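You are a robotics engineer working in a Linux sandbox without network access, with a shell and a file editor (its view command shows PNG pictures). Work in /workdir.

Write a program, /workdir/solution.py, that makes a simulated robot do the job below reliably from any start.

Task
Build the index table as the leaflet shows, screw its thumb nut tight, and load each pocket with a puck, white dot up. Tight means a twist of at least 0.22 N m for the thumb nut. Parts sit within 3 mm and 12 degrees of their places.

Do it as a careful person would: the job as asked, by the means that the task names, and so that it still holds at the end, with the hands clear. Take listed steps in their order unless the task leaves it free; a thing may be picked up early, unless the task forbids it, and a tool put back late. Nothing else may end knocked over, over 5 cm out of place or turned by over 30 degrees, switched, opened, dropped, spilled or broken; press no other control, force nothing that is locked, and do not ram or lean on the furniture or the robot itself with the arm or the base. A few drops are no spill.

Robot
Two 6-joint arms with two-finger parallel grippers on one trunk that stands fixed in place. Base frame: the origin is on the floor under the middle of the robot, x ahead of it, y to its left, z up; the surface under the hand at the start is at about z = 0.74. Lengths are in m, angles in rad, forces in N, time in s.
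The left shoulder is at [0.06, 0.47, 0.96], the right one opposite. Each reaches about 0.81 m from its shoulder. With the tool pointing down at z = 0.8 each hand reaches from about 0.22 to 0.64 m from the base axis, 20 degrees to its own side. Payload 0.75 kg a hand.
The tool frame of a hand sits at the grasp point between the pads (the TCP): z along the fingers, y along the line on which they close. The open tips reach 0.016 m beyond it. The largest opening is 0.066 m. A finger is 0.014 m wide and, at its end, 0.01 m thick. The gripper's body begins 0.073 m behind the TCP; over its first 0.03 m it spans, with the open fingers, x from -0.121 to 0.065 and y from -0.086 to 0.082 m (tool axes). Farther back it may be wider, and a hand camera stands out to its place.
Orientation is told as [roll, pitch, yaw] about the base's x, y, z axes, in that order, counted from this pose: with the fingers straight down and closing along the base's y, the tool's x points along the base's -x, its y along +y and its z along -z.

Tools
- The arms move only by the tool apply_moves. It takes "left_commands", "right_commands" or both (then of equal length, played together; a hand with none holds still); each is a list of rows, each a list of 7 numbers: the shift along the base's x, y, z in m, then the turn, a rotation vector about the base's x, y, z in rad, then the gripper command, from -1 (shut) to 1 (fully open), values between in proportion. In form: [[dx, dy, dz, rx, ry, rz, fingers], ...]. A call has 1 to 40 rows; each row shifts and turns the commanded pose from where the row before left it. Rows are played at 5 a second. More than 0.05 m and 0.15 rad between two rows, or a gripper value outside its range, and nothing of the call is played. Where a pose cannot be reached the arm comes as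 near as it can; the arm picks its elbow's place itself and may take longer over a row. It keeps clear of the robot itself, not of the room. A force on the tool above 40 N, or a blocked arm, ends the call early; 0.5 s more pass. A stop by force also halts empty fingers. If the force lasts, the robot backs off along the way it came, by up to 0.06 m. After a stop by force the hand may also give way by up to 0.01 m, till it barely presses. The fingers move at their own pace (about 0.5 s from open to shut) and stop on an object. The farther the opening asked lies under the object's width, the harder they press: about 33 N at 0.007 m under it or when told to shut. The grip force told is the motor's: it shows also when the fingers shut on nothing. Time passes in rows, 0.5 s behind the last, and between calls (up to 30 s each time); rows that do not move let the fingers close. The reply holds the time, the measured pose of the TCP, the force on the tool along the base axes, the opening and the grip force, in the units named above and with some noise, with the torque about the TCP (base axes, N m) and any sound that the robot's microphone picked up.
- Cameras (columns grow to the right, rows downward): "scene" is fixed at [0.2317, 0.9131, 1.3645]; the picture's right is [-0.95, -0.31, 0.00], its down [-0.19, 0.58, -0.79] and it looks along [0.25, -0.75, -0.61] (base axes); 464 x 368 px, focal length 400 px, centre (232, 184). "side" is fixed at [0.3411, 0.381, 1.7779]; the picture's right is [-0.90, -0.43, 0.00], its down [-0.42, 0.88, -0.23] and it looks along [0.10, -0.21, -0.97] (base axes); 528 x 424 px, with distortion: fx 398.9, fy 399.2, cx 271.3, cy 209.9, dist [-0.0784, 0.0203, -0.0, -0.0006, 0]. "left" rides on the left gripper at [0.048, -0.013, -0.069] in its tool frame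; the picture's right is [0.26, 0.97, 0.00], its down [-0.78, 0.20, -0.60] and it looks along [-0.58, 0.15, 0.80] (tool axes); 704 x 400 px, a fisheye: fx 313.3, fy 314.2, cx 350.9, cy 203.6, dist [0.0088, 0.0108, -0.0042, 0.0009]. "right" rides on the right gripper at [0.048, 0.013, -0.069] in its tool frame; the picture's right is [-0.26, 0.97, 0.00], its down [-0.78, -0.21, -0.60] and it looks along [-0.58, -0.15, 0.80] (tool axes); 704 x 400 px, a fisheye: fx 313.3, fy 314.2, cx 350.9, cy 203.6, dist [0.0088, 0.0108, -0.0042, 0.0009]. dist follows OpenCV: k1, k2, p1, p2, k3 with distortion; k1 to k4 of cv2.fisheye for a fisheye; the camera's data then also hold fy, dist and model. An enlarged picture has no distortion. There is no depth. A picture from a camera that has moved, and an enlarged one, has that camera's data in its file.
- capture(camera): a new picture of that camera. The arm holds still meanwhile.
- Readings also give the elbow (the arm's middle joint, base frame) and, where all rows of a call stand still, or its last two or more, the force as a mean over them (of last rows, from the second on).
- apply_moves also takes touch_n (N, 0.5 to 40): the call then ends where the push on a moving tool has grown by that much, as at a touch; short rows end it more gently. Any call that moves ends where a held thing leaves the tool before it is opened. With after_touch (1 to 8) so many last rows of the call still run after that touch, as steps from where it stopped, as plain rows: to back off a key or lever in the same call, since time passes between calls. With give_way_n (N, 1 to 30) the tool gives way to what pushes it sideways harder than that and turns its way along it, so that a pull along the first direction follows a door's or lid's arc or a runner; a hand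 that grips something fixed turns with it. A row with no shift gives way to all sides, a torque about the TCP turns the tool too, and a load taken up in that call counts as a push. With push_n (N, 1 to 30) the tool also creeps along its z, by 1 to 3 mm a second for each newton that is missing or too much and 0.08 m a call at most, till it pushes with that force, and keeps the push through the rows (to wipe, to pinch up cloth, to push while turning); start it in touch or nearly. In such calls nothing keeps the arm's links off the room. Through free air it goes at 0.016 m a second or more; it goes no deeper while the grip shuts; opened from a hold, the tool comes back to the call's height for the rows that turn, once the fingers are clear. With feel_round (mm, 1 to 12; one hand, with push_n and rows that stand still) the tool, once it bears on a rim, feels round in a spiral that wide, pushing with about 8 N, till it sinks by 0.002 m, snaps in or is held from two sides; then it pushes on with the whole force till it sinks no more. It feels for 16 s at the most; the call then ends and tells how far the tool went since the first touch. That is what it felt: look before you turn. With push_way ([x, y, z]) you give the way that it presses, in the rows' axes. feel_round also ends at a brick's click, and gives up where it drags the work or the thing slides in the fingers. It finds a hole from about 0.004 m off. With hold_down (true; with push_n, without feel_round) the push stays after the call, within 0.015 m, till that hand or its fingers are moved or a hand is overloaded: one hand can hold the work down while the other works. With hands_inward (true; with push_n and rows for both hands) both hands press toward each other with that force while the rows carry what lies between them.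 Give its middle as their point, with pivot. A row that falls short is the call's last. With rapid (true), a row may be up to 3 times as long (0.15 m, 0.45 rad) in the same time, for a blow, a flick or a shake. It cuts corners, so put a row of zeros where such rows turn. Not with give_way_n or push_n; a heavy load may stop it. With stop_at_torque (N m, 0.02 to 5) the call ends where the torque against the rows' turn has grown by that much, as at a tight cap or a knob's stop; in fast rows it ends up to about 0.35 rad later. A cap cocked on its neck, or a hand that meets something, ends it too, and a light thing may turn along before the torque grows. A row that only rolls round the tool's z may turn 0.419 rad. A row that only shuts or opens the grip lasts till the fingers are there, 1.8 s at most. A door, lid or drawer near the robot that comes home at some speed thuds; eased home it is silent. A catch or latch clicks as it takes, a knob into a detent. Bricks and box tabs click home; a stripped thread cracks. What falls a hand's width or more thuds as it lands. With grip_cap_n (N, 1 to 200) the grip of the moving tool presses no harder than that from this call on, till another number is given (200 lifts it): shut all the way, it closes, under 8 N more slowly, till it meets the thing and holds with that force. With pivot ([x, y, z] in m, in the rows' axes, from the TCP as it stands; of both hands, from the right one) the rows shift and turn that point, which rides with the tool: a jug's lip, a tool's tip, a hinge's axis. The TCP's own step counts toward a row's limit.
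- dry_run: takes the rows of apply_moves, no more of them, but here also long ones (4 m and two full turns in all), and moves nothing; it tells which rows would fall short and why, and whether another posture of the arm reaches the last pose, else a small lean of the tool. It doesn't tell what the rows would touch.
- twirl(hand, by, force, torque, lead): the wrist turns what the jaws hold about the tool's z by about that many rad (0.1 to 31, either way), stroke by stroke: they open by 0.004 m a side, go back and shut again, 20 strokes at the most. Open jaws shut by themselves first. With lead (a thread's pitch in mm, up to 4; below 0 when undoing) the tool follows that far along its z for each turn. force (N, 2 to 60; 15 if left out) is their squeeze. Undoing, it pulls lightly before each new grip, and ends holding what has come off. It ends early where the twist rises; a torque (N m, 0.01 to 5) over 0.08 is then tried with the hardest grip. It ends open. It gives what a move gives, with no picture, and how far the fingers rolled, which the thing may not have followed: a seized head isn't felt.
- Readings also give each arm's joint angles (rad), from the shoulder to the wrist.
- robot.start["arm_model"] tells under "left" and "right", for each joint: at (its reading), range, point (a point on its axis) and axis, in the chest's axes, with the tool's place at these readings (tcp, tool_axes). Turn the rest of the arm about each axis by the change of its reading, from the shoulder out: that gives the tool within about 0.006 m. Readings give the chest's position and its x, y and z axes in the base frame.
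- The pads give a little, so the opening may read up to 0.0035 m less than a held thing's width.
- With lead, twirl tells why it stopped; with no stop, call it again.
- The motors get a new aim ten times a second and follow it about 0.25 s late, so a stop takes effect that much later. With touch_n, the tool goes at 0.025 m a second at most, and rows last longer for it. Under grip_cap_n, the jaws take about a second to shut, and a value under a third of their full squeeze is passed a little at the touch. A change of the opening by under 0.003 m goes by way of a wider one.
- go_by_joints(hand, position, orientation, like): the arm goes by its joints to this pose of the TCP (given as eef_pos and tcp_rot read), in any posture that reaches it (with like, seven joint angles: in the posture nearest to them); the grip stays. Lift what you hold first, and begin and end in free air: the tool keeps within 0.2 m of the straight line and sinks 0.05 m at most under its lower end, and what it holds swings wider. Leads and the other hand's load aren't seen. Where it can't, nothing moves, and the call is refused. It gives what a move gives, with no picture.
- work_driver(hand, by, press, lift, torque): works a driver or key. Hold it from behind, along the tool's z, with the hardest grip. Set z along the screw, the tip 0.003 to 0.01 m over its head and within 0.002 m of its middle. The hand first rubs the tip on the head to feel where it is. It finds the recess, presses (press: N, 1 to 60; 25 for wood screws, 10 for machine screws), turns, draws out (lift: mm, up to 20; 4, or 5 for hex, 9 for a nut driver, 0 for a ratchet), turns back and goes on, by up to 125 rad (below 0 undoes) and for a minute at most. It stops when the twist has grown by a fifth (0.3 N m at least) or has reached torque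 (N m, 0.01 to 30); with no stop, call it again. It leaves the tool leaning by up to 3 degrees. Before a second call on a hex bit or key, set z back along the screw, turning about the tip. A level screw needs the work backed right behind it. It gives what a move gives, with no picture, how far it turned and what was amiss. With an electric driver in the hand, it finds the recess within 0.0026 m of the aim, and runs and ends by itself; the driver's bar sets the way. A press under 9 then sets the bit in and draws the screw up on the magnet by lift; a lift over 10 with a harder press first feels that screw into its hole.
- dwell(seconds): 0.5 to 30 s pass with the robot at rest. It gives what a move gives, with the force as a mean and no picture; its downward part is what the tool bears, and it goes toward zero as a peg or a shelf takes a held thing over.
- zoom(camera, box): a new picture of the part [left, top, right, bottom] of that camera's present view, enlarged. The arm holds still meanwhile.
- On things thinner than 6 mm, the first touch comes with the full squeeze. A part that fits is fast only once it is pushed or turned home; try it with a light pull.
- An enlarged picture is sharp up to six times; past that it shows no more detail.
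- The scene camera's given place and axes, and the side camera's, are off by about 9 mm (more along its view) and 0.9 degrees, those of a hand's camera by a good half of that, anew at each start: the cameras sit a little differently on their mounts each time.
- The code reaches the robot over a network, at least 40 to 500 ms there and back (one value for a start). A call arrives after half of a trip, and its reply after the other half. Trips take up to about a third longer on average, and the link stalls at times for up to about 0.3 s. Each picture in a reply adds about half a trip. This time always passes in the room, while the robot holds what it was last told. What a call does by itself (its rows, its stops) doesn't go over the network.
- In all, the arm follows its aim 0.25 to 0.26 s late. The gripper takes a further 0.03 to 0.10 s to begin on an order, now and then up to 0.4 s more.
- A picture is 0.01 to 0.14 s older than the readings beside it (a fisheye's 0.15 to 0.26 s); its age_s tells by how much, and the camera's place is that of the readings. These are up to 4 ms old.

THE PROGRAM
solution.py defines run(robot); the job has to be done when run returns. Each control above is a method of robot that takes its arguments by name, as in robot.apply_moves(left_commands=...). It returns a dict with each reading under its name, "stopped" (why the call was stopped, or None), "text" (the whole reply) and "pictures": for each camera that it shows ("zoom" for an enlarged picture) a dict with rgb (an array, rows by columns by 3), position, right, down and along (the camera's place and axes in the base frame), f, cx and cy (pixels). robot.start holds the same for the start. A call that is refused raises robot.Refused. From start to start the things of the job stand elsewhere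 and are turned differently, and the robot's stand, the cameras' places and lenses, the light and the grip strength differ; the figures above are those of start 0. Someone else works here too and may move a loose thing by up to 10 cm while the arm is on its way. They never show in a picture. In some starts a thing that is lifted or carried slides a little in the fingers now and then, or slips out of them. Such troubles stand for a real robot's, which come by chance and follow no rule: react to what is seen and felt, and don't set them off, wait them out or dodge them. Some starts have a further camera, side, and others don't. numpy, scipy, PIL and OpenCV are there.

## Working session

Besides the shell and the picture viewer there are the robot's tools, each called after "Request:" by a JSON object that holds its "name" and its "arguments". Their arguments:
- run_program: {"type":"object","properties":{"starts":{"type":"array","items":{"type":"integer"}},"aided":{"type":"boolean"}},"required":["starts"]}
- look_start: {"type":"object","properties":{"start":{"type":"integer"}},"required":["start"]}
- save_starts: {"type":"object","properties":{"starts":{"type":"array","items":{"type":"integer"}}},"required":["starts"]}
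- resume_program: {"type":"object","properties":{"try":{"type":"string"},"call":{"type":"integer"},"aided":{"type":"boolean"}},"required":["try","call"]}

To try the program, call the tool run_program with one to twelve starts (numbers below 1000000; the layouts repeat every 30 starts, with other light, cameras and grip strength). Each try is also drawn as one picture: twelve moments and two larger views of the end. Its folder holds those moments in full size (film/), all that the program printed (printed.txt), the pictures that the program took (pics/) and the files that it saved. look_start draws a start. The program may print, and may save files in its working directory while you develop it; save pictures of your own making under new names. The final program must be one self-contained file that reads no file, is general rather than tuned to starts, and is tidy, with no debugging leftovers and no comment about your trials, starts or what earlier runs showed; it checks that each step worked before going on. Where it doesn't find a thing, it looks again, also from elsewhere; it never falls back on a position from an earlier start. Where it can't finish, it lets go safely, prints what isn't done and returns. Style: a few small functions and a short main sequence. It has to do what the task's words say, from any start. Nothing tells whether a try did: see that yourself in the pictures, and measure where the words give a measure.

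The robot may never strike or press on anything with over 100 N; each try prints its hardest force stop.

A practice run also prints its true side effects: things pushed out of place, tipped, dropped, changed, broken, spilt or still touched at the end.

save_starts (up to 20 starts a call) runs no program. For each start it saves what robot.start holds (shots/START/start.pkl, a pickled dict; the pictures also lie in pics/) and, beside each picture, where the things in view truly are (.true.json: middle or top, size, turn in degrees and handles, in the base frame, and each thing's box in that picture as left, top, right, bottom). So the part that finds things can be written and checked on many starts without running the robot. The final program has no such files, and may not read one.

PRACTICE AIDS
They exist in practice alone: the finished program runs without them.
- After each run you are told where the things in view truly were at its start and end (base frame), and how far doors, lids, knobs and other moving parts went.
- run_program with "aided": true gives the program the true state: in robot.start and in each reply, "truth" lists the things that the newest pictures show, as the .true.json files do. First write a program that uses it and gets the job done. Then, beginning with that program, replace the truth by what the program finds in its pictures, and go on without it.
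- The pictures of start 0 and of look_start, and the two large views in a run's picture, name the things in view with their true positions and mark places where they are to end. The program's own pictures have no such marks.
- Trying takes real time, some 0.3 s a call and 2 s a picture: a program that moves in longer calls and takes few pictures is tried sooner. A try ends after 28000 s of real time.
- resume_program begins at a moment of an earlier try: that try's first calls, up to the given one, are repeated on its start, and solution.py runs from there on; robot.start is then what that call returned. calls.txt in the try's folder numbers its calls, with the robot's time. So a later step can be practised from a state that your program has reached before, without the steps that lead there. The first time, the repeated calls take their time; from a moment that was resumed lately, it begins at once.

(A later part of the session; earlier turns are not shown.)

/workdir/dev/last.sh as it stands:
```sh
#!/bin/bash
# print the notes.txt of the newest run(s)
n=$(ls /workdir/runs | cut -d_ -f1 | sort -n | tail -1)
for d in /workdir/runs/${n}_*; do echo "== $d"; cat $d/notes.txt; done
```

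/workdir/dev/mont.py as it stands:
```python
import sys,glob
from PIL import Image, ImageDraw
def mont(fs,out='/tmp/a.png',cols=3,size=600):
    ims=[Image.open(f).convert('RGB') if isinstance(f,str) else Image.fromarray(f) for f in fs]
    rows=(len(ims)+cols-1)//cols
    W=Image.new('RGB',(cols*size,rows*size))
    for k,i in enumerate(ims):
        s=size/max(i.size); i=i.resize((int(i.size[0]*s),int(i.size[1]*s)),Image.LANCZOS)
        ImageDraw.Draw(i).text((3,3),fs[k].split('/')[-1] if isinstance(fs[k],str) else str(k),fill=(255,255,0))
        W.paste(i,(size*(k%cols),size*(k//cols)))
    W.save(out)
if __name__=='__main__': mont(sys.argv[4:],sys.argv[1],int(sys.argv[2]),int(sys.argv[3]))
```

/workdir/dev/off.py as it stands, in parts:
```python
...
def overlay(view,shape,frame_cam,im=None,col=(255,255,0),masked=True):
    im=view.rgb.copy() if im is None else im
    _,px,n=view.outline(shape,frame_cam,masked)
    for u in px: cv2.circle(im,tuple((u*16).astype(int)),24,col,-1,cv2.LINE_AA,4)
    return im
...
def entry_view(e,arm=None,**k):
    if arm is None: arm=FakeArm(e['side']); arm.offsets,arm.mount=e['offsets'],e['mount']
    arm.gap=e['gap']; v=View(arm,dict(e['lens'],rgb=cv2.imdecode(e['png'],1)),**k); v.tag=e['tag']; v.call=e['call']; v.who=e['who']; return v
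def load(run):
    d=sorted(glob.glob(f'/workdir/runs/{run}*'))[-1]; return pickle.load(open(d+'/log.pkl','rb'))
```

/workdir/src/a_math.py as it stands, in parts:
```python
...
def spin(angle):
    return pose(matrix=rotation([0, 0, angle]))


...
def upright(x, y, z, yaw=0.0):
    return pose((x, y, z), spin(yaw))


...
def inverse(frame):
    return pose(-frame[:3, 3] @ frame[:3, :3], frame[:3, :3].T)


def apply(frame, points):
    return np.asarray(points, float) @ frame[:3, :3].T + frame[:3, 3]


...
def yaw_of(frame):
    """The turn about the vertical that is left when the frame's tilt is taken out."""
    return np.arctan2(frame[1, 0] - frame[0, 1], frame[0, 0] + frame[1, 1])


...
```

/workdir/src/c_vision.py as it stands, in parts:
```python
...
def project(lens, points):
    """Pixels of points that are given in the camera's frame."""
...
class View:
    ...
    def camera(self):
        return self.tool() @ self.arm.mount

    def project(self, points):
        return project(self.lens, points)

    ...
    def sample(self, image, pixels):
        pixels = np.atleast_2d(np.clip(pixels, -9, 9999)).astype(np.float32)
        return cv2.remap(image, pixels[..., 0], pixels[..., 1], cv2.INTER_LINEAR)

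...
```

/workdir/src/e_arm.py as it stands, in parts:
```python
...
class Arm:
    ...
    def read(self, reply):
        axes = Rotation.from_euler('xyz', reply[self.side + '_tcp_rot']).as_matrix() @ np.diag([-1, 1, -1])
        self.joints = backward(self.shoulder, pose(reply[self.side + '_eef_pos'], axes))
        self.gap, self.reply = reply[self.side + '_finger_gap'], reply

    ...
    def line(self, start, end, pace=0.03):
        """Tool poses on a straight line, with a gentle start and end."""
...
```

Request:
{"name": "resume_program", "arguments": {"try": "012_start6", "call": 94}}

```text
start 6: the program ran to its end; ended at 1329 s after 598 calls; force stops 0; side effects: none; picture: runs/016_start6/film.png
truly, at the start (base frame, m): ball bearing middle [0.598, 0.287, 0.745], turned 69.0 degrees; spindle middle [0.492, -0.002, 0.803], turned -94.0 degrees; geneva cross middle [0.379, 0.16, 0.751], turned -101.0 degrees; drive crank middle [0.394, -0.01, 0.753], turned -52.0 degrees; spacer sleeve middle [0.263, 0.179, 0.748], turned -127.0 degrees; index disc middle [0.444, 0.625, 0.754], turned 174.0 degrees; clamp washer middle [0.278, 0.01, 0.744], turned -109.0 degrees; work puck middle [0.339, 0.493, 0.749], turned 22.0 degrees; work puck middle [0.465, 0.416, 0.749], turned 6.0 degrees; work puck middle [0.344, 0.316, 0.749], turned 118.0 degrees; work puck middle [0.275, 0.375, 0.749], turned -58.0 degrees; thumb nut middle [0.3, 0.242, 0.75], turned -38.0 degrees; peg board middle [0.497, 0.066, 0.754], turned -94.0 degrees
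truly, at the end (base frame, m): ball bearing middle [0.455, 0.315, 0.775], turned -180.0 degrees; spindle middle [0.455, 0.315, 0.812], turned -148.0 degrees; geneva cross middle [0.379, 0.16, 0.751], turned -101.0 degrees; drive crank middle [0.394, -0.01, 0.753], turned -52.0 degrees; spacer sleeve middle [0.263, 0.179, 0.748], turned -127.0 degrees; index disc middle [0.444, 0.625, 0.754], turned 174.0 degrees; clamp washer middle [0.278, 0.01, 0.744], turned -109.0 degrees; work puck middle [0.339, 0.493, 0.749], turned 22.0 degrees; work puck middle [0.465, 0.416, 0.749], turned 6.0 degrees; work puck middle [0.344, 0.316, 0.749], turned 118.0 degrees; work puck middle [0.275, 0.375, 0.749], turned -58.0 degrees; thumb nut middle [0.3, 0.242, 0.75], turned -38.0 degrees; peg board middle [0.496, 0.067, 0.754], turned -95.0 degrees; leaflet middle [0.764, 0.184, 0.873], turned -82.0 degrees
```

```bash
cd /workdir; dev/last.sh
```

```text
== /workdir/runs/016_start6
[94] plan ball bearing left cost 0.46 0.46 lean 0.0 [0.4581 0.3114 0.7700]
[98] measure ball bearing 0.78 [-3.3 0.8 -2.4 -0.3 -0.0 -0.0]
[101] pick ball bearing [0.4 -0.4 0.5 -3.5 -7.3 1.1]
[104] held ball bearing [0.83 0.83 0.83 0.83] [0.3 0.4 0.3 3.3 -0.3 -0.1] gap 0.0337
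[107] held ball bearing [0.77 0.77 0.77 0.77] [-0.1 0.3 -0.1 -8.8 11.4 27.7] gap 0.034
[111] settled [-0.6 -0.3 1.7 -0.1 -2.2 0.2]
[112]   sink 0.0 [-0.2 0.4 2.1 -0.2 2.2 2.5] [3.30 -1.50 -1.00]
[113]   sink 0 [-0.5 0.9 -0.6 1.4 3.7 2.4] [-3.90 0.30 5.20]
[118] measure ball bearing 0.75 [-0.2 0.7 0.1 1.9 1.0 0.0]
[118] == checkpoint ball bearing real 60 s sim 284 s
[118] plan spindle left cost 2.06 2.06 lean 0.5 [0.4581 0.3114 0.7570]
[121] measure spindle 0.74 [-2.2 0.4 -0.9 9.9 -13.5 22.4]
[124] pick spindle [0.0 0.4 0.6 -2.7 0.2 2.4]
[128] held spindle [0.61 0.61 0.61 0.61] [-1.6 0.6 -1.5 6.6 0.6 109.5] gap 0.0115
[131] held spindle [0.67 0.67 0.67 0.67] [-0.7 0.6 -0.3 4.7 12.0 24.8] gap 0.0115
[138] settled [0.7 -0.1 0.3 2.4 -2.2 1.2]
[139]   sink 0.0 [0.7 1.5 6.4 2.3 0.0 4.1] [1.80 -0.30 -1.70]
[140]   sink 0 [2.8 -0.5 5.7 -5.1 -10.5 1.8] [1.20 -0.90 0.50]
[141]   sink 1.5 [2.8 -0.5 5.5 -5.1 -10.5 1.8] [-3.40 0.70 5.80]
[142]   sink 3.0 [3.2 -0.8 5.4 -4.4 -9.7 36.2] [2.10 1.10 9.60]
[143]   sink 4.5 [3.8 -0.9 5.2 -8.5 -11.1 -23.6] [-3.10 0.00 13.60]
[144]   sink 6.0 [3.3 -0.9 5.3 -5.1 -12.1 33.2] [0.00 -0.50 14.10]
[147] held spindle [0.69 0.69 0.69 0.69] [-0.2 0.9 0.1 8.4 1.2 -6.2] gap 0.0114
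[150] held spindle [0.69 0.69 0.69 0.69] [0.2 0.8 0.2 8.0 -11.9 -18.8] gap 0.0114
[152] settled [-0.1 -0.5 0.1 -5.5 0.2 5.0]
[153]   sink 0.0 [2.3 -0.4 7.8 1.4 -10.1 -3.9] [2.90 0.30 -1.10]
[154]   sink 0 [2.8 -1.5 6.0 -1.2 -9.6 -5.0] [0.30 -0.60 -1.10]
[155]   sink 0 [4.1 -1.7 6.0 -4.9 -13.1 -0.6] [-1.40 -0.20 1.00]
[156]   sink 1.5 [4.3 -1.5 5.9 -1.9 -14.3 0.9] [0.10 0.30 6.10]
[157]   sink 3.0 [4.5 -1.6 5.9 -5.2 -10.7 32.9] [0.40 -0.60 6.20]
[158]   sink 4.5 [4.9 -1.5 5.6 -4.9 -15.8 -22.1] [-0.90 -0.10 11.50]
[159]   sink 6.0 [4.5 -1.5 5.7 -3.4 -16.7 27.2] [1.40 0.20 14.40]
[162] held spindle [0.70 0.69 0.70 0.70] [-0.2 0.5 -0.1 4.0 5.0 17.8] gap 0.0114
[164] held spindle [0.67 0.67 0.67 0.67] [-0.1 0.6 0.0 6.4 6.1 -25.2] gap 0.0114
[171] settled [-0.5 -0.0 -0.8 2.6 0.6 -4.4]
[172]   sink 0.0 [1.2 0.3 8.7 -0.1 -6.1 0.6] [0.20 -1.20 -0.30]
[173]   sink 0 [2.4 -0.3 6.6 -2.4 -9.7 -0.6] [2.10 0.10 -0.20]
[174]   sink 0 [3.4 -0.3 5.9 -4.3 -12.0 -0.1] [-1.20 -0.10 0.40]
[175]   sink 0 [4.1 -0.4 5.8 -5.1 -14.6 4.8] [1.30 0.00 2.20]
[176]   sink 1.5 [4.4 -0.3 5.9 -3.2 -17.5 2.7] [0.00 -0.20 3.50]
[177]   sink 3.0 [4.8 -0.7 5.6 -6.0 -14.7 35.2] [2.70 0.20 5.10]
[178]   sink 4.5 [4.9 -0.6 5.5 -7.3 -13.5 -21.1] [-2.10 -0.20 10.60]
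[179]   sink 6.0 [5.0 -0.5 5.7 -3.7 -16.2 31.7] [1.70 -1.10 13.60]
[181] held spindle [0.69 0.69 0.69 0.69] [-0.0 0.7 0.1 7.4 -5.5 2.0] gap 0.0114
[184] held spindle [0.69 0.69 0.69 0.69] [-0.2 0.8 -0.1 6.6 3.6 14.5] gap 0.0114
[187] settled [-0.1 -0.6 -0.0 -2.9 4.5 0.7]
[188]   sink 0.0 [1.2 0.0 8.7 1.2 -5.6 1.2] [-1.60 -0.20 -2.20]
[189]   sink 0 [0.2 0.0 6.1 1.2 -5.4 -2.0] [-3.00 0.40 -0.80]
[190]   sink 0 [3.0 -1.0 5.7 -4.6 -11.3 5.9] [0.60 -0.10 0.90]
[191]   sink 1.5 [3.1 -0.9 5.7 -4.6 -11.2 5.9] [-2.60 1.20 4.90]
[192]   sink 3.0 [3.8 -1.4 5.6 -4.2 -11.5 33.8] [-0.50 1.50 8.40]
[193]   sink 4.5 [4.4 -1.5 5.7 -7.7 -8.6 -21.9] [0.90 0.00 12.70]
[194]   sink 6.0 [4.3 -1.4 5.7 -7.6 -11.6 34.8] [2.00 -0.10 14.70]
[197] held spindle [0.69 0.69 0.69 0.69] [-0.6 0.6 -0.0 3.9 10.2 3.3] gap 0.0114
[200] held spindle [0.70 0.70 0.70 0.70] [0.1 0.6 0.3 5.5 -8.6 -4.1] gap 0.0114
[204] settled [-0.7 0.2 -0.1 -0.4 6.6 3.6]
[205]   sink 0.0 [1.5 0.6 8.6 4.2 -7.3 -1.2] [-0.50 0.10 -3.40]
[206]   sink 0 [1.3 -0.2 8.1 0.8 -7.3 -5.2] [-3.50 0.40 -0.90]
[207]   sink 1.5 [-1.6 0.5 4.4 6.8 1.7 -7.7] [-1.20 0.50 -2.20]
[208]   sink 0.0 [1.0 -0.8 4.7 2.5 -6.2 -7.3] [-2.10 -0.10 0.70]
[209]   sink 1.5 [0.5 -0.8 4.0 2.5 -6.1 -7.4] [-0.80 0.70 3.20]
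[210]   sink 0.0 [0.4 -1.1 2.7 1.8 -3.5 -0.9] [-2.10 0.60 -2.10]
[211]   sink 0 [0.5 -0.9 1.9 0.3 -6.4 -6.0] [-0.50 0.10 -0.80]
[212]   sink 0 [0.2 0.2 0.1 4.4 -3.8 -4.0] [-1.60 0.50 -1.10]
[215]   sink 0.0 [1.3 -1.1 8.9 3.6 -6.2 -3.5] [-2.00 -0.30 -2.60]
[216]   sink 0 [1.4 -1.3 7.9 1.1 -7.7 -5.5] [-0.40 0.00 -1.80]
[217]   sink 0 [1.4 -1.7 7.6 1.6 -8.4 -8.1] [-2.50 -0.50 -1.40]
[218]   sink 1.5 [0.4 -0.6 5.5 0.8 -1.7 -1.5] [-0.50 -0.10 -1.60]
[219]   sink 0.0 [0.6 -0.8 4.3 1.7 -3.1 -3.6] [-3.10 0.00 -1.80]
[220]   sink 0 [0.5 -0.6 3.4 2.6 -4.6 -1.7] [-2.40 0.30 -1.30]
[221]   sink 0 [0.7 -1.0 2.6 3.6 -6.0 -5.7] [-2.90 0.20 -0.90]
[222]   sink 0 [0.9 -1.1 0.6 4.8 -4.1 -6.3] [-0.40 0.50 -0.60]
[223]   sink 0 [0.8 -1.4 0.7 1.7 -3.0 -3.7] [-1.30 1.10 -2.60]
[224]   sink 1.5 [0.3 -1.0 -0.4 0.8 -1.4 -4.7] [-2.20 -1.50 -2.60]
[230] measure spindle 0.64 [-1.4 1.1 5.5 -21.1 -26.5 3.3]
[230] plan spindle left cost 0.09 0.09 lean 0.0 [0.4581 0.3114 0.7570]
[234] measure spindle 0.7 [2.1 -1.9 -3.2 14.9 11.0 -112.4]
[238] pick spindle [-0.0 -0.4 -1.0 2.2 -1.3 -1.5]
[242] held spindle [0.63 0.58 0.55 0.55] [-0.3 1.4 1.2 14.5 -44.2 262.8] gap 0.0112
[245] held spindle [0.65 0.54 0.54 0.54] [-1.5 0.5 -1.4 8.5 24.1 -28.6] gap 0.0112
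[253] settled [-0.4 0.3 -0.1 6.5 2.5 2.5]
[254]   sink 0.0 [1.5 -0.7 9.9 -7.0 -3.8 -2.6] [2.40 -1.10 -0.90]
[255]   sink 0 [-0.0 -0.2 7.7 -3.9 1.1 -2.5] [-3.00 1.00 -1.30]
[256]   sink 0 [0.8 -0.7 7.5 -6.6 -2.4 -2.7] [0.10 0.40 -1.70]
[257]   sink 1.5 [-1.3 0.7 2.1 -0.8 6.1 -2.7] [-0.10 0.60 -0.60]
[258]   sink 0.0 [-0.4 0.3 0.5 -4.1 1.2 -1.9] [-3.00 1.30 -2.60]
[259]   sink 0 [-0.1 0.2 0.5 -3.2 -0.6 -3.0] [0.70 0.00 -1.80]
[260]   sink 1.5 [-0.3 0.3 -0.9 -2.3 2.1 -2.9] [0.20 0.20 -1.00]
[263]   sink 0.0 [-0.3 0.5 5.3 -0.9 0.8 -1.6] [2.00 -1.10 -0.20]
[264]   sink 0 [-0.4 0.8 3.5 -0.9 0.9 -1.7] [-2.50 1.30 -0.60]
[265]   sink 0 [-0.3 0.8 2.4 -1.0 0.8 0.3] [-2.20 0.70 -0.10]
[266]   sink 0 [-0.4 0.9 2.3 0.8 1.7 0.3] [-1.90 0.60 0.90]
[267]   sink 1.5 [-0.2 1.0 2.3 1.7 -0.1 -1.8] [-4.20 1.40 4.00]
[268]   sink 3.0 [-0.3 0.8 2.3 0.7 0.5 28.3] [-4.60 1.70 8.60]
[269]   sink 4.5 [-0.1 1.1 2.2 1.6 1.1 -22.7] [-5.00 2.20 10.70]
[270]   sink 6.0 [-0.3 1.0 2.2 2.9 0.5 26.3] [-1.30 1.60 18.10]
[273] held spindle [0.69 0.58 0.48 0.49] [0.4 0.6 -0.2 9.5 -1.1 -102.9] gap 0.0111
[278] measure spindle 0.72 [-0.1 -0.4 2.3 -1.9 -4.8 -204.8]
[278] plan spindle left cost 0.1 0.1 lean 0.0 [0.4581 0.3114 0.7570]
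[281] measure spindle 0.7 [0.5 0.0 -0.2 -2.7 -4.0 5.1]
[286] pick spindle [-0.0 1.0 -0.8 6.7 0.8 -1.8]
[290] held spindle [0.65 0.43 0.60 0.61] [-1.0 0.4 -1.1 5.5 -11.1 123.8] gap 0.0115
[293] held spindle [0.67 0.52 0.55 0.54] [-0.2 0.2 -0.4 3.7 4.3 -1.7] gap 0.0115
[300] settled [-0.6 0.5 0.9 0.1 2.6 -4.0]
[301]   sink 0.0 [0.9 -0.5 8.8 -1.3 -4.5 3.9] [-0.60 0.80 -1.70]
[302]   sink 0 [2.0 -1.0 8.3 -1.7 -9.5 3.8] [-0.30 0.50 -2.10]
[303]   sink 1.5 [1.3 -0.6 7.3 -2.0 -7.2 3.7] [1.00 -0.60 2.50]
[304]   sink 0.0 [1.3 -0.6 7.3 -2.0 -7.2 3.7] [1.90 -0.80 1.20]
[305]   sink 1.5 [1.4 -0.5 7.3 -2.0 -7.2 3.7] [0.30 -0.60 5.30]
[306]   sink 3.0 [1.4 -0.7 7.3 -2.3 -7.6 27.7] [-1.50 0.20 6.60]
[307]   sink 4.5 [1.7 -0.5 7.3 -1.6 -6.8 -22.2] [1.40 -1.30 10.70]
[308]   sink 6.0 [1.6 -0.5 7.2 0.4 -8.2 29.8] [2.50 -1.20 14.70]
[311] held spindle [0.68 0.50 0.42 0.49] [-0.0 0.4 -0.3 5.0 2.4 -8.8] gap 0.0115
[314] held spindle [0.63 0.46 0.57 0.50] [0.1 0.5 0.5 9.2 -4.5 1.9] gap 0.0115
[314] settled [0.3 0.3 -1.8 -1.6 9.5 -4.2]
[315]   sink 0.0 [-0.6 0.7 12.8 2.4 -7.8 5.1] [-3.40 1.80 -1.60]
[316]   sink 1.5 [-1.9 1.2 8.0 7.6 0.5 6.1] [-1.70 0.90 -1.50]
[317]   sink 0.0 [0.7 0.1 5.7 3.9 -6.6 5.8] [2.50 -0.50 -1.50]
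[318]   sink 0 [0.8 0.1 5.6 3.9 -6.6 5.8] [-3.00 0.90 -0.90]
[319]   sink 1.5 [-0.6 0.9 1.7 6.0 -2.7 5.7] [2.90 -1.20 -1.40]
[320]   sink 0.0 [0.4 0.3 1.4 3.2 -5.7 4.6] [-0.30 -0.90 -0.70]
[321]   sink 1.5 [-0.6 1.0 -0.9 6.8 -2.2 4.6] [-1.70 0.40 -1.50]
[324]   sink 0.0 [-0.0 0.5 8.0 4.6 -4.5 5.1] [-2.20 2.30 -1.40]
[325]   sink 0 [0.2 0.7 7.2 4.6 -4.5 5.0] [-2.50 -0.70 -0.40]
[326]   sink 0 [0.5 0.6 6.7 5.1 -5.4 6.0] [-1.40 0.30 -0.60]
[327]   sink 1.5 [-0.4 1.0 2.9 5.6 -2.6 6.8] [-2.60 0.90 -1.80]
[328]   sink 0.0 [-0.0 0.8 1.8 5.5 -2.5 6.8] [1.90 -1.10 -0.30]
[329]   sink 0 [-0.4 0.8 1.0 5.5 -2.5 6.8] [-4.00 2.30 -0.70]
[330]   sink 0 [-0.2 0.8 1.0 5.5 -2.5 6.8] [-2.90 0.10 -2.10]
[331]   sink 1.5 [-0.2 0.8 0.9 5.5 -2.5 6.8] [-3.80 2.30 1.20]
[336] measure spindle 0.69 [0.2 -0.5 2.6 -2.3 -6.1 -88.6]
[336] plan spindle left cost 0.09 0.09 lean 0.0 [0.4581 0.3114 0.7570]
[340] measure spindle 0.7 [0.4 0.1 -0.4 -1.2 -1.2 -3.3]
[344] pick spindle [-0.2 -0.5 0.2 -0.1 3.2 -4.0]
[348] held spindle [0.61 0.59 0.62 0.59] [-4.1 0.1 -1.3 4.5 16.0 274.4] gap 0.0114
[352] held spindle [0.65 0.53 0.53 0.51] [2.6 0.4 1.2 7.8 -33.1 -10.3] gap 0.0114
[357] settled [-0.0 0.6 0.6 4.0 -2.8 0.8]
[358]   sink 0.0 [1.2 -1.9 8.7 -5.1 -2.1 -1.0] [3.40 -0.50 1.00]
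[359]   sink 0 [1.8 -2.1 8.6 -6.1 -4.8 -1.1] [-2.30 1.70 3.00]
[360]   sink 1.5 [2.5 -2.3 8.5 -7.5 -6.5 -1.2] [-2.00 0.90 7.30]
[361]   sink 3.0 [2.6 -2.3 8.4 -7.1 -8.7 24.8] [1.20 -1.60 11.60]
[362]   sink 4.5 [2.8 -2.2 8.4 -8.2 -8.6 -29.2] [2.70 -1.00 15.80]
[363]   sink 6.0 [2.7 -2.4 8.4 -7.1 -8.8 28.8] [-2.70 0.90 14.80]
[366] held spindle [0.69 0.57 0.58 0.58] [-0.1 0.5 -0.5 6.8 5.0 -38.0] gap 0.0113
[369] held spindle [0.67 0.59 0.57 0.56] [0.0 0.4 -0.7 6.0 5.5 -100.7] gap 0.0113
[371] settled [0.1 0.2 -0.5 3.3 3.3 -0.1]
[372]   sink 0.0 [2.7 -1.1 9.4 -5.4 -9.4 -1.0] [1.70 -0.80 -1.70]
[373]   sink 0 [2.6 -1.2 7.1 -5.5 -9.3 -1.2] [-0.30 0.40 -0.80]
[374]   sink 0 [3.6 -1.6 7.0 -8.3 -12.3 -0.2] [2.50 -0.80 5.00]
[375]   sink 1.5 [3.8 -1.4 7.1 -6.4 -13.5 -0.2] [0.00 -0.20 5.20]
[376]   sink 3.0 [3.9 -1.5 7.0 -6.7 -13.9 26.8] [-1.40 -0.90 8.30]
[377]   sink 4.5 [3.9 -1.2 7.0 -6.1 -13.0 -27.2] [-2.70 1.00 10.90]
[378]   sink 6.0 [4.0 -1.3 7.0 -5.9 -13.4 25.8] [1.20 -1.40 16.00]
[381] held spindle [0.68 0.48 0.47 0.48] [0.1 0.4 -0.4 5.8 2.1 -34.3] gap 0.0113
[384] held spindle [0.64 0.48 0.49 0.52] [-0.0 0.5 0.3 7.9 -2.2 25.0] gap 0.0113
[387] settled [0.3 0.2 0.9 7.0 -0.6 3.0]
[388]   sink 0.0 [3.2 1.0 9.4 -1.2 -12.3 0.7] [1.50 -0.50 -0.80]
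[389]   sink 1.5 [2.4 1.5 7.2 0.7 -9.8 0.7] [0.00 -0.50 1.60]
[390]   sink 0.0 [2.6 1.1 7.2 -1.6 -10.1 4.7] [0.20 -0.10 0.10]
[391]   sink 1.5 [3.6 0.7 7.1 -0.5 -11.8 4.7] [1.70 0.20 5.20]
[392]   sink 3.0 [3.6 0.6 7.1 -0.9 -12.2 35.7] [-0.20 0.30 7.00]
[393]   sink 4.5 [3.7 0.9 7.1 1.7 -12.7 -18.3] [0.50 -0.30 10.20]
[394]   sink 6.0 [3.7 0.7 7.1 1.1 -13.3 33.6] [-2.80 1.60 14.00]
[397] held spindle [0.65 0.44 0.64 0.44] [-0.1 0.4 -0.2 7.3 2.1 -25.5] gap 0.0113
[399] held spindle [0.63 0.40 0.59 0.55] [0.2 0.5 -0.2 5.7 -0.9 20.3] gap 0.0113
[405] settled [-0.4 0.3 -1.5 3.0 2.5 0.3]
[406]   sink 0.0 [-0.4 -0.3 8.9 -2.5 0.3 -0.4] [-0.60 -0.20 -1.70]
[407]   sink 0 [-0.5 0.0 6.1 -1.5 -1.4 -0.6] [0.40 0.40 -1.20]
[408]   sink 0 [0.3 0.6 3.3 1.2 -1.9 -3.7] [0.50 -0.10 -1.60]
[409]   sink 0 [-0.1 0.6 -0.5 0.8 0.3 2.1] [0.30 0.70 -2.30]
[412]   sink 0.0 [0.0 0.4 3.8 1.7 -3.4 1.4] [-2.20 0.30 -2.00]
[413]   sink 0 [-0.6 0.4 0.4 2.0 1.6 1.3] [-1.00 0.40 -1.00]
[414]   sink 0 [-0.2 0.5 0.4 3.1 -0.1 1.3] [1.90 0.20 0.80]
[415]   sink 1.5 [-0.2 0.5 0.4 3.1 -0.1 1.3] [-1.10 0.50 4.10]
[420] measure spindle 0.7 [-1.1 -0.0 2.3 -1.6 -2.7 -103.8]
[420] plan spindle left cost 0.09 0.09 lean 0.0 [0.4581 0.3114 0.7570]
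[424] measure spindle 0.71 [1.5 -0.4 -0.1 -3.6 -9.6 -5.4]
[430] pick spindle [-0.2 -0.6 0.1 -2.1 1.8 1.6]
[433] held spindle [0.63 0.60 0.60 0.60] [0.3 1.2 0.6 11.6 -40.7 222.0] gap 0.011
[436] held spindle [0.65 0.61 0.49 0.55] [-0.3 1.5 0.7 20.5 -3.9 75.7] gap 0.0109
[438] settled [0.4 0.3 -0.5 7.1 -0.1 2.4]
[439]   sink 0.0 [0.4 -0.1 8.3 0.7 -1.0 -0.7] [-1.50 1.10 -1.00]
[440]   sink 0 [0.5 -0.4 5.3 -0.9 -2.6 -0.9] [-2.50 1.60 -2.50]
[441]   sink 0 [0.1 -0.1 1.9 1.4 -0.5 -1.0] [1.70 -0.50 -1.70]
[442]   sink 0 [0.7 -0.1 -1.1 -0.1 -2.2 -1.2] [-2.30 0.40 -3.00]
[445]   sink 0.0 [1.1 -0.3 3.9 0.3 -3.9 -2.0] [-1.80 0.40 4.30]
[446]   sink 0 [1.1 -0.3 3.9 0.3 -3.9 -2.0] [-1.00 1.60 5.10]
[447]   sink 1.5 [1.2 -0.1 3.9 1.0 -5.7 -4.1] [2.00 -0.60 7.90]
[448]   sink 3.0 [1.1 -0.2 3.8 -1.9 -5.0 25.0] [0.70 0.10 11.80]
[449]   sink 4.5 [1.5 0.0 3.8 -3.0 -5.0 -26.0] [-0.80 -0.50 14.70]
[450]   sink 6.0 [1.3 0.0 3.8 -0.3 -6.4 23.9] [-0.90 0.40 16.90]
[452] held spindle [0.71 0.55 0.72 0.69] [-1.2 0.4 -1.3 7.9 22.6 -184.4] gap 0.0109
[456] measure spindle 0.66 [-0.1 0.0 5.7 -4.1 -12.5 -213.2]
[456] plan spindle left cost 0.1 0.1 lean 0.0 [0.4581 0.3114 0.7570]
[460] measure spindle 0.69 [0.7 -0.6 -3.2 -0.6 0.1 -67.5]
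[463] pick spindle [-0.9 -0.1 -0.2 2.1 6.6 0.2]
[467] held spindle [0.66 0.62 0.60 0.60] [-0.6 0.7 0.8 7.7 -39.6 244.5] gap 0.0114
[471] held spindle [0.65 0.53 0.51 0.55] [-1.3 0.1 -2.1 2.1 28.3 -122.9] gap 0.0114
[477] settled [-0.1 0.4 0.8 -2.6 1.6 -1.5]
[478]   sink 0.0 [-2.0 -1.1 7.9 -2.3 2.4 -1.6] [-0.10 -0.20 -2.50]
[479]   sink 0 [-1.9 -0.0 6.4 -1.7 5.2 0.4] [-3.50 1.30 -2.00]
[480]   sink 0 [-0.4 -0.3 5.6 -2.0 0.2 -1.8] [0.50 0.40 -0.40]
[481]   sink 0 [-1.5 0.3 3.0 -0.6 3.6 -1.8] [-2.00 1.50 -1.60]
[482]   sink 0 [-1.1 -0.1 1.5 -2.4 2.5 -1.9] [0.00 0.30 -0.60]
[483]   sink 0 [-0.8 -0.1 1.4 -1.3 0.8 -2.0] [-0.40 -0.30 -0.40]
[484]   sink 1.5 [-1.7 0.6 -1.2 2.1 6.6 -1.9] [-1.80 1.40 -1.10]
[487]   sink 0.0 [-0.6 0.3 6.7 -0.1 2.0 2.4] [-1.50 -0.50 -0.80]
[488]   sink 0 [-0.5 0.3 6.3 -0.1 2.0 2.4] [-2.00 0.50 -0.90]
[489]   sink 1.5 [-1.0 0.6 1.2 1.5 3.1 2.2] [-0.60 1.00 -2.30]
[490]   sink 0.0 [-0.7 0.4 1.0 -0.2 2.1 2.1] [1.10 -0.30 1.50]
[491]   sink 1.5 [-0.5 0.5 1.0 0.8 0.4 2.1] [-1.90 1.30 3.60]
[497] measure spindle 0.7 [0.2 -0.5 2.6 -4.9 -9.2 -124.5]
[497] plan spindle left cost 0.1 0.1 lean 0.0 [0.4581 0.3114 0.7570]
[500] measure spindle 0.69 [-0.1 0.2 0.3 1.1 0.8 3.8]
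[504] pick spindle [-0.4 0.5 -0.2 0.3 -2.5 -1.1]
[507] held spindle [0.62 0.55 0.47 0.61] [0.1 0.8 0.0 9.3 -33.1 213.9] gap 0.0113
[511] held spindle [0.67 0.50 0.57 0.60] [-1.1 0.3 -1.9 4.4 24.7 -103.7] gap 0.0113
[515] settled [0.6 -0.1 1.3 -1.4 0.2 -1.0]
[516]   sink 0.0 [1.5 -0.6 7.6 -1.7 -8.2 0.7] [0.30 -0.10 -0.20]
[517]   sink 0 [2.3 -1.0 7.2 -3.2 -11.6 1.6] [0.90 0.70 1.90]
[518]   sink 1.5 [2.3 -1.0 7.2 -3.2 -11.6 1.6] [-4.10 0.40 3.30]
[519]   sink 3.0 [2.2 -0.9 7.2 -1.8 -10.8 27.6] [-1.00 0.80 8.50]
[520]   sink 4.5 [2.8 -0.8 7.1 -4.5 -12.1 -30.5] [-0.50 0.60 14.30]
[521]   sink 6.0 [2.6 -0.9 7.1 -3.5 -11.9 25.6] [-0.50 0.20 16.50]
[524] held spindle [0.66 0.43 0.44 0.47] [-0.1 0.4 -0.3 6.5 3.8 -11.7] gap 0.0113
[526] held spindle [0.66 0.55 0.52 0.57] [0.1 0.5 0.2 7.5 -2.7 2.5] gap 0.0113
[531] settled [0.5 -0.5 -2.1 -1.7 2.2 0.1]
[532]   sink 0.0 [-0.5 -0.8 10.5 -4.6 2.0 -2.1] [-3.50 0.70 -2.00]
[533]   sink 0 [0.8 -1.3 7.9 -4.2 -2.4 -1.3] [-0.70 0.20 -1.30]
[534]   sink 0 [1.6 -1.6 7.1 -5.8 -3.5 -1.4] [-0.30 0.10 2.90]
[535]   sink 0 [2.5 -1.9 7.1 -6.7 -7.7 -1.5] [1.90 -1.30 3.90]
[536]   sink 1.5 [2.7 -2.0 7.1 -7.5 -8.2 -1.5] [-1.20 -0.80 4.90]
[537]   sink 3.0 [2.9 -2.1 7.1 -7.6 -10.9 28.4] [0.00 -0.20 8.90]
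[538]   sink 4.5 [3.2 -1.8 7.0 -7.7 -10.5 -28.6] [0.00 0.50 13.60]
[539]   sink 6.0 [3.1 -2.1 7.0 -7.6 -10.9 26.4] [-2.30 0.40 14.50]
[541] held spindle [0.65 0.50 0.51 0.37] [-0.2 0.4 -0.0 7.7 2.2 9.3] gap 0.0113
[544] held spindle [0.65 0.53 0.54 0.58] [0.2 0.5 0.3 8.5 -4.1 7.9] gap 0.0113
[552] settled [-0.5 0.5 -1.4 0.4 1.4 0.8]
[553]   sink 0.0 [0.6 -0.8 7.9 -1.4 -1.9 -1.1] [-0.20 -0.60 -1.70]
[554]   sink 0 [1.9 -1.0 7.4 -3.1 -6.5 -1.2] [-3.20 0.40 1.70]
[555]   sink 1.5 [2.0 -0.9 7.4 -3.1 -6.5 -1.2] [-3.40 -0.40 8.20]
[556]   sink 3.0 [2.1 -0.9 7.3 -3.3 -9.1 23.7] [1.70 -0.90 10.80]
[557]   sink 4.5 [2.5 -0.7 7.3 -3.2 -11.1 -29.3] [1.90 -1.10 14.40]
[558]   sink 6.0 [2.3 -0.9 7.3 -1.6 -8.0 23.8] [-3.30 1.10 14.50]
[560] held spindle [0.68 0.52 0.52 0.52] [-0.2 0.4 -0.4 6.0 5.1 -10.9] gap 0.0113
[562] held spindle [0.64 0.54 0.58 0.51] [0.3 0.5 0.4 7.9 -5.0 -0.1] gap 0.0113
[569] settled [0.1 0.7 1.8 5.8 -0.7 -0.9]
[570]   sink 0.0 [-0.2 -0.5 5.8 -6.8 -3.4 1.6] [-1.20 1.90 -2.10]
[571]   sink 0 [1.1 -0.5 3.1 -5.7 -5.0 -0.5] [-2.40 2.30 -1.60]
[572]   sink 0 [1.2 -0.4 1.3 -2.7 -4.2 -0.6] [-2.10 0.80 -1.40]
[573]   sink 0 [1.1 -0.5 0.5 -4.4 -5.3 -0.7] [-2.80 0.30 -1.70]
[574]   sink 0 [1.4 -0.5 0.5 -3.9 -6.1 -0.7] [0.20 0.70 -1.50]
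[575]   sink 1.5 [0.2 -0.0 -1.9 -0.1 -1.2 1.3] [1.60 1.00 -0.90]
[578]   sink 0.0 [-0.3 0.0 5.4 -2.0 -2.1 0.8] [-5.80 2.50 -0.20]
[579]   sink 0 [0.0 -0.1 2.9 -2.1 -2.1 0.7] [-1.10 1.50 -1.80]
[580]   sink 0 [-0.0 0.3 1.2 -1.0 -3.8 0.5] [-3.40 1.00 0.10]
[581]   sink 0 [0.2 0.2 0.9 -1.0 -3.8 0.5] [-3.30 1.90 -0.20]
[582]   sink 1.5 [0.2 0.2 0.8 -1.0 -3.8 0.5] [-4.40 1.90 4.00]
[588] measure spindle 0.69 [0.2 -0.5 2.1 -1.9 -5.0 -92.0]
[588] plan spindle left cost 0.09 0.09 lean 0.0 [0.4581 0.3114 0.7570]
[592] measure spindle 0.69 [0.4 -0.4 0.3 -4.1 -8.2 -10.7]
[595] pick spindle [-0.3 -0.6 -0.6 0.7 1.3 1.1]
[599] held spindle [0.56 0.51 0.51 0.41] [-2.2 1.1 7.4 14.3 -36.5 334.9] gap 0.0114
[602] held spindle [0.58 0.62 0.58 0.63] [-7.5 0.3 -8.3 7.7 89.4 41.4] gap 0.0113
[608] settled [0.2 0.6 -0.5 -2.4 0.5 -4.9]
[609]   sink 0.0 [2.3 -1.6 11.3 -1.5 -11.2 5.3] [-0.40 0.30 -1.40]
[610]   sink 1.5 [-0.9 -0.5 8.2 2.9 -2.3 4.8] [0.40 0.20 -0.70]
[611]   sink 0.0 [2.3 -1.5 8.2 -1.3 -12.1 5.2] [0.00 -0.30 -2.90]
[612]   sink 1.5 [1.9 -1.6 7.4 -1.6 -11.1 5.1] [-0.30 -0.40 1.90]
[613]   sink 0.0 [1.6 -1.3 7.4 0.2 -10.5 5.1] [-0.10 0.90 -1.10]
[614]   sink 1.5 [2.2 -1.5 7.4 -1.3 -12.1 5.1] [0.90 0.00 3.40]
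[615]   sink 3.0 [2.1 -1.5 7.4 -0.1 -10.9 31.1] [-1.20 -0.10 6.40]
[616]   sink 4.5 [2.4 -1.3 7.3 0.2 -12.3 -22.8] [1.80 -0.40 10.50]
[617]   sink 6.0 [2.2 -1.4 7.3 -0.1 -10.9 31.1] [1.90 0.20 13.70]
[619] held spindle [0.59 0.58 0.54 0.54] [1.9 0.8 0.0 11.3 -10.9 -85.7] gap 0.0113
[621] held spindle [0.69 0.55 0.50 0.55] [2.7 0.5 1.2 9.4 -33.4 -24.5] gap 0.0113
[630] settled [0.8 -0.1 -1.1 -1.4 -4.2 -5.4]
[631]   sink 0.0 [0.3 -0.5 9.7 -1.1 -0.1 5.2] [0.20 -0.40 -1.20]
[632]   sink 0 [0.3 -0.3 7.5 0.6 0.7 7.1] [-0.10 0.10 -0.90]
[633]   sink 0 [-0.1 0.4 4.7 1.4 -1.1 5.0] [0.60 -0.40 -0.90]
[634]   sink 0 [-0.1 0.3 1.4 1.3 -1.1 6.8] [-2.10 0.80 -1.20]
[635]   sink 0 [0.0 0.3 -1.0 0.4 0.8 6.7] [-2.00 0.50 -0.70]
[638]   sink 0.0 [-0.3 0.6 3.2 -0.1 6.3 7.0] [-2.50 1.60 -1.30]
[639]   sink 0 [0.0 0.5 2.4 -0.4 1.9 7.9] [-2.10 1.40 1.60]
[640]   sink 0 [0.1 0.5 2.4 -0.4 1.9 7.9] [-3.00 0.80 4.90]
[641]   sink 1.5 [0.1 0.6 2.3 -0.4 1.9 7.9] [-3.80 1.50 7.90]
[642]   sink 3.0 [-0.0 0.5 2.3 0.6 3.3 32.0] [-2.50 1.80 11.40]
[643]   sink 4.5 [0.3 0.8 2.3 0.1 2.2 -19.1] [-1.80 0.10 15.50]
[644]   sink 6.0 [0.0 0.5 2.3 -0.3 2.9 27.9] [-1.80 1.20 19.30]
[646] held spindle [0.68 0.68 0.68 0.54] [0.7 0.9 -0.1 12.5 -2.2 -78.3] gap 0.0113
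[651] measure spindle 0.68 [0.1 -0.3 2.1 -2.2 -6.1 -223.4]
[651] plan spindle left cost 0.11 0.11 lean 0.0 [0.4581 0.3114 0.7570]
[654] measure spindle 0.67 [0.1 0.3 0.6 -3.0 -3.2 9.1]
[659] pick spindle [-0.6 0.7 1.0 -1.5 5.4 -2.4]
[663] held spindle [0.65 0.52 0.56 0.54] [0.3 1.2 1.1 13.0 -43.0 300.5] gap 0.0114
[666] held spindle [0.66 0.64 0.58 0.66] [-1.0 0.4 -1.3 8.4 19.4 -56.6] gap 0.0114
[668] settled [0.4 0.0 -0.7 0.8 0.0 0.5]
[669]   sink 0.0 [-1.4 0.3 9.2 -0.9 0.0 -0.7] [0.20 -0.20 -2.40]
[670]   sink 0 [-1.0 0.4 7.8 -0.9 0.0 -0.7] [-1.10 1.40 -0.90]
[671]   sink 0 [-0.6 0.2 5.4 -1.0 0.1 -0.9] [0.50 -0.30 -1.40]
[672]   sink 0 [0.3 -0.1 3.7 -1.6 -3.5 -1.0] [1.70 -1.60 0.00]
[673]   sink 0 [-0.8 0.6 0.4 0.7 1.0 -1.1] [-1.30 0.50 -0.70]
[674]   sink 0 [-0.8 0.6 0.3 0.7 1.0 -1.1] [0.00 0.20 -0.70]
[675]   sink 1.5 [-1.2 0.9 -2.6 2.5 4.1 -1.1] [1.90 -1.50 -0.70]
[678]   sink 0.0 [-0.4 0.5 5.4 1.2 1.6 -1.7] [1.90 -0.70 -0.70]
[679]   sink 0 [-0.5 0.8 3.1 1.1 -0.6 -1.9] [0.80 -1.60 -0.40]
[680]   sink 0 [-0.4 0.7 2.6 1.1 -0.6 -1.9] [2.40 -0.60 0.80]
[681]   sink 1.5 [-0.2 0.7 2.6 1.1 -0.6 -1.9] [-2.20 1.70 3.90]
[682]   sink 3.0 [-0.2 0.7 2.8 2.0 -1.4 26.1] [0.50 -0.50 10.10]
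[683]   sink 4.5 [-0.0 1.0 2.8 1.2 0.6 -27.9] [1.10 -1.00 13.70]
[684]   sink 6.0 [-0.2 0.7 2.8 2.0 -1.4 25.1] [-2.50 1.20 14.70]
[687] held spindle [0.71 0.68 0.54 0.54] [0.3 0.6 -0.7 8.9 2.9 -81.1] gap 0.0113
[692] measure spindle 0.71 [0.2 -0.4 2.3 -2.8 -6.8 -218.7]
Traceback (most recent call last):
  File "<string>", line 52, in session
  File "solution.py", line 5, in body
    fit(cell,kind,seat); checkpoint(cell,kind.name)
    ~~~^^^^^^^^^^^^^^^^
  File "/workdir/src/z_main.py", line 36, in fit
    raise Trouble(f'the {kind.name} is not fitted')
<run_path>.Trouble: the spindle is not fitted

[692] == checkpoint end real 1386 s sim 1327 s
```

```bash
cd /workdir; cat > /tmp/t.py <<'E'
exec(open('/workdir/dev/off.py').read())
LOG,X=load('016')
ims=[]
for k,e in enumerate(LOG):
    if e['call'] in (121,131,242,245,281,336):
        v=entry_view(e); n=LOG[k+1]
        if e['held']: f=inverse(v.arm.mount)@n['hold']
        else: f=inverse(v.camera())@[t for t in n['things'] if t[0]=='spindle'][0][1]
        ims.append(overlay(v,SPINDLE.shape,f)); print(v.rgb.shape)
mont(ims,cols=3,size=600)
E
python3 /tmp/t.py
```

```text
(704, 704, 3)
(704, 704, 3)
(704, 704, 3)
(704, 704, 3)
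(704, 704, 3)
(704, 704, 3)
```

View /tmp/a.png

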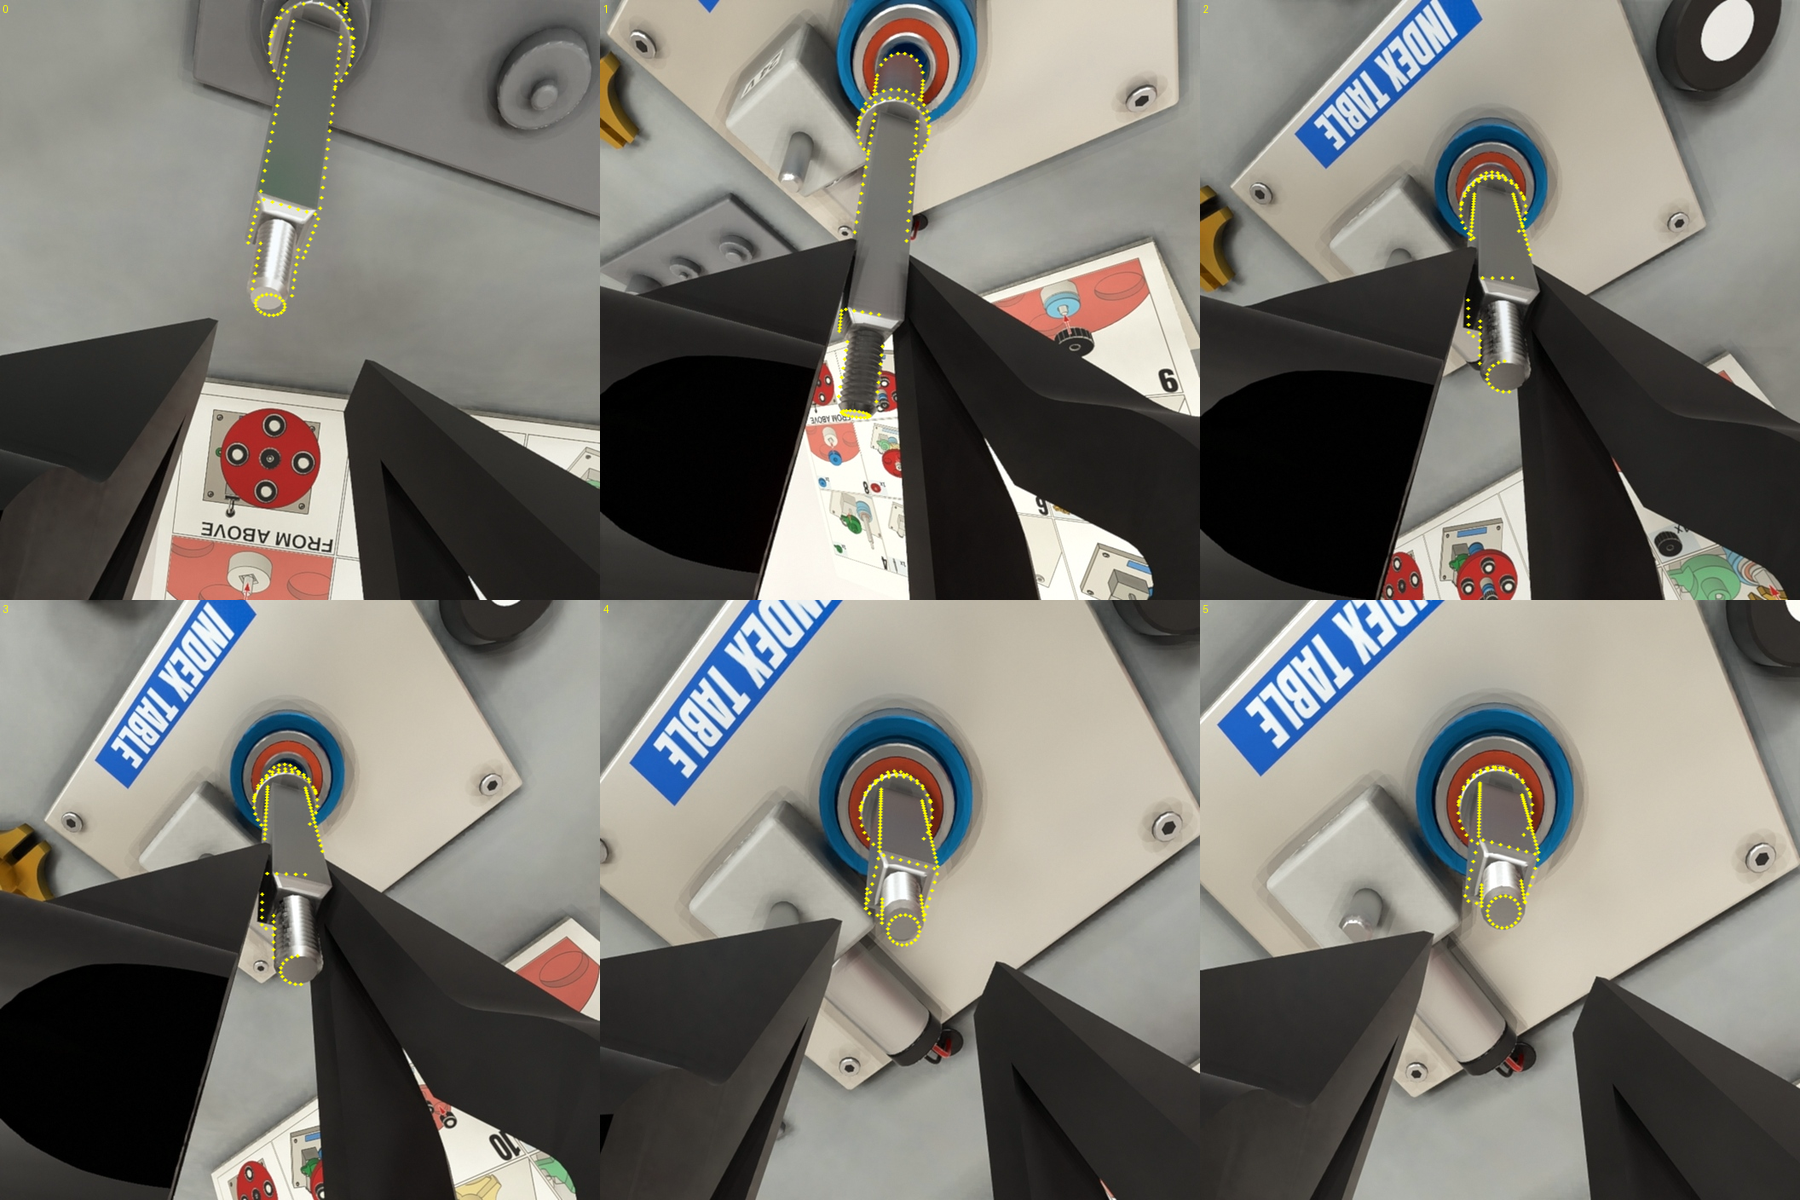

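```bash
cd /workdir; cat > /tmp/t.py <<'E'
exec(open('/workdir/dev/off.py').read())
LOG,X=load('016')
base=X['base']
def rect(v,frame,xplane,S=9):
    # picture of the plane x=xplane of a frame (camera frame); columns y, rows z
    y,z=np.meshgrid(np.arange(-14,14,1/S)/1e3,np.arange(116,-4,-1/S)/1e3)
    im=v.sample(v.rgb,v.project(apply(frame,np.dstack([y*0+xplane,y,z])))).copy()
    for k in range(0,116,5):
        r=int((116-k)*S); cv2.line(im,(0,r),(14,r),(255,255,0),1); cv2.putText(im,str(k),(14,r+4),0,.4,(255,255,0))
    for k in (-6,-4,4,6):
        for r in range(0,im.shape[0],12): im[r,int((k+14)*S)]=(255,0,0)
    return im
ims=[]
for k,e in enumerate(LOG):
    if e['call'] in (121,):
        v=entry_view(e); f=[t for t in LOG[k+1]['things'] if t[0]=='spindle'][0][1]
        f=inverse(v.camera())@upright(*f[:2,3],.748,yaw_of(X['board']))
        for q in range(4):
            g=f@spin(q*TURN/4); eye=inverse(g)[:3,3]
            if eye[0]>abs(eye[1]): print(eye); ims+=[rect(v,g,0),rect(v,g,.006)]
    if e['call'] in (230,):
        v=entry_view(e); f=inverse(v.camera())@base@upright(0,0,.017,TURN/8)
        for q in range(4):
            g=f@spin(q*TURN/4); eye=inverse(g)[:3,3]
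            if eye[0]>abs(eye[1]): print(eye); ims+=[rect(v,g,0),rect(v,g,.006)]
    if e['call'] in (131,):
        v=entry_view(e); h=LOG[k-1]['hold']; f=inverse(v.arm.mount)@h
        for q in range(4):
            g=f@spin(q*TURN/4); eye=inverse(g)[:3,3]
            if eye[0]>abs(eye[1]): print(eye); ims+=[rect(v,g,0),rect(v,g,.006)]
cv2.imwrite('/tmp/a.png',np.hstack(ims)[...,::-1])
E
python3 /tmp/t.py
```

```text
[0.0802 0.0115 0.1828]
[0.0705 0.0138 0.1247]
[0.0754 0.0063 0.1831]
```

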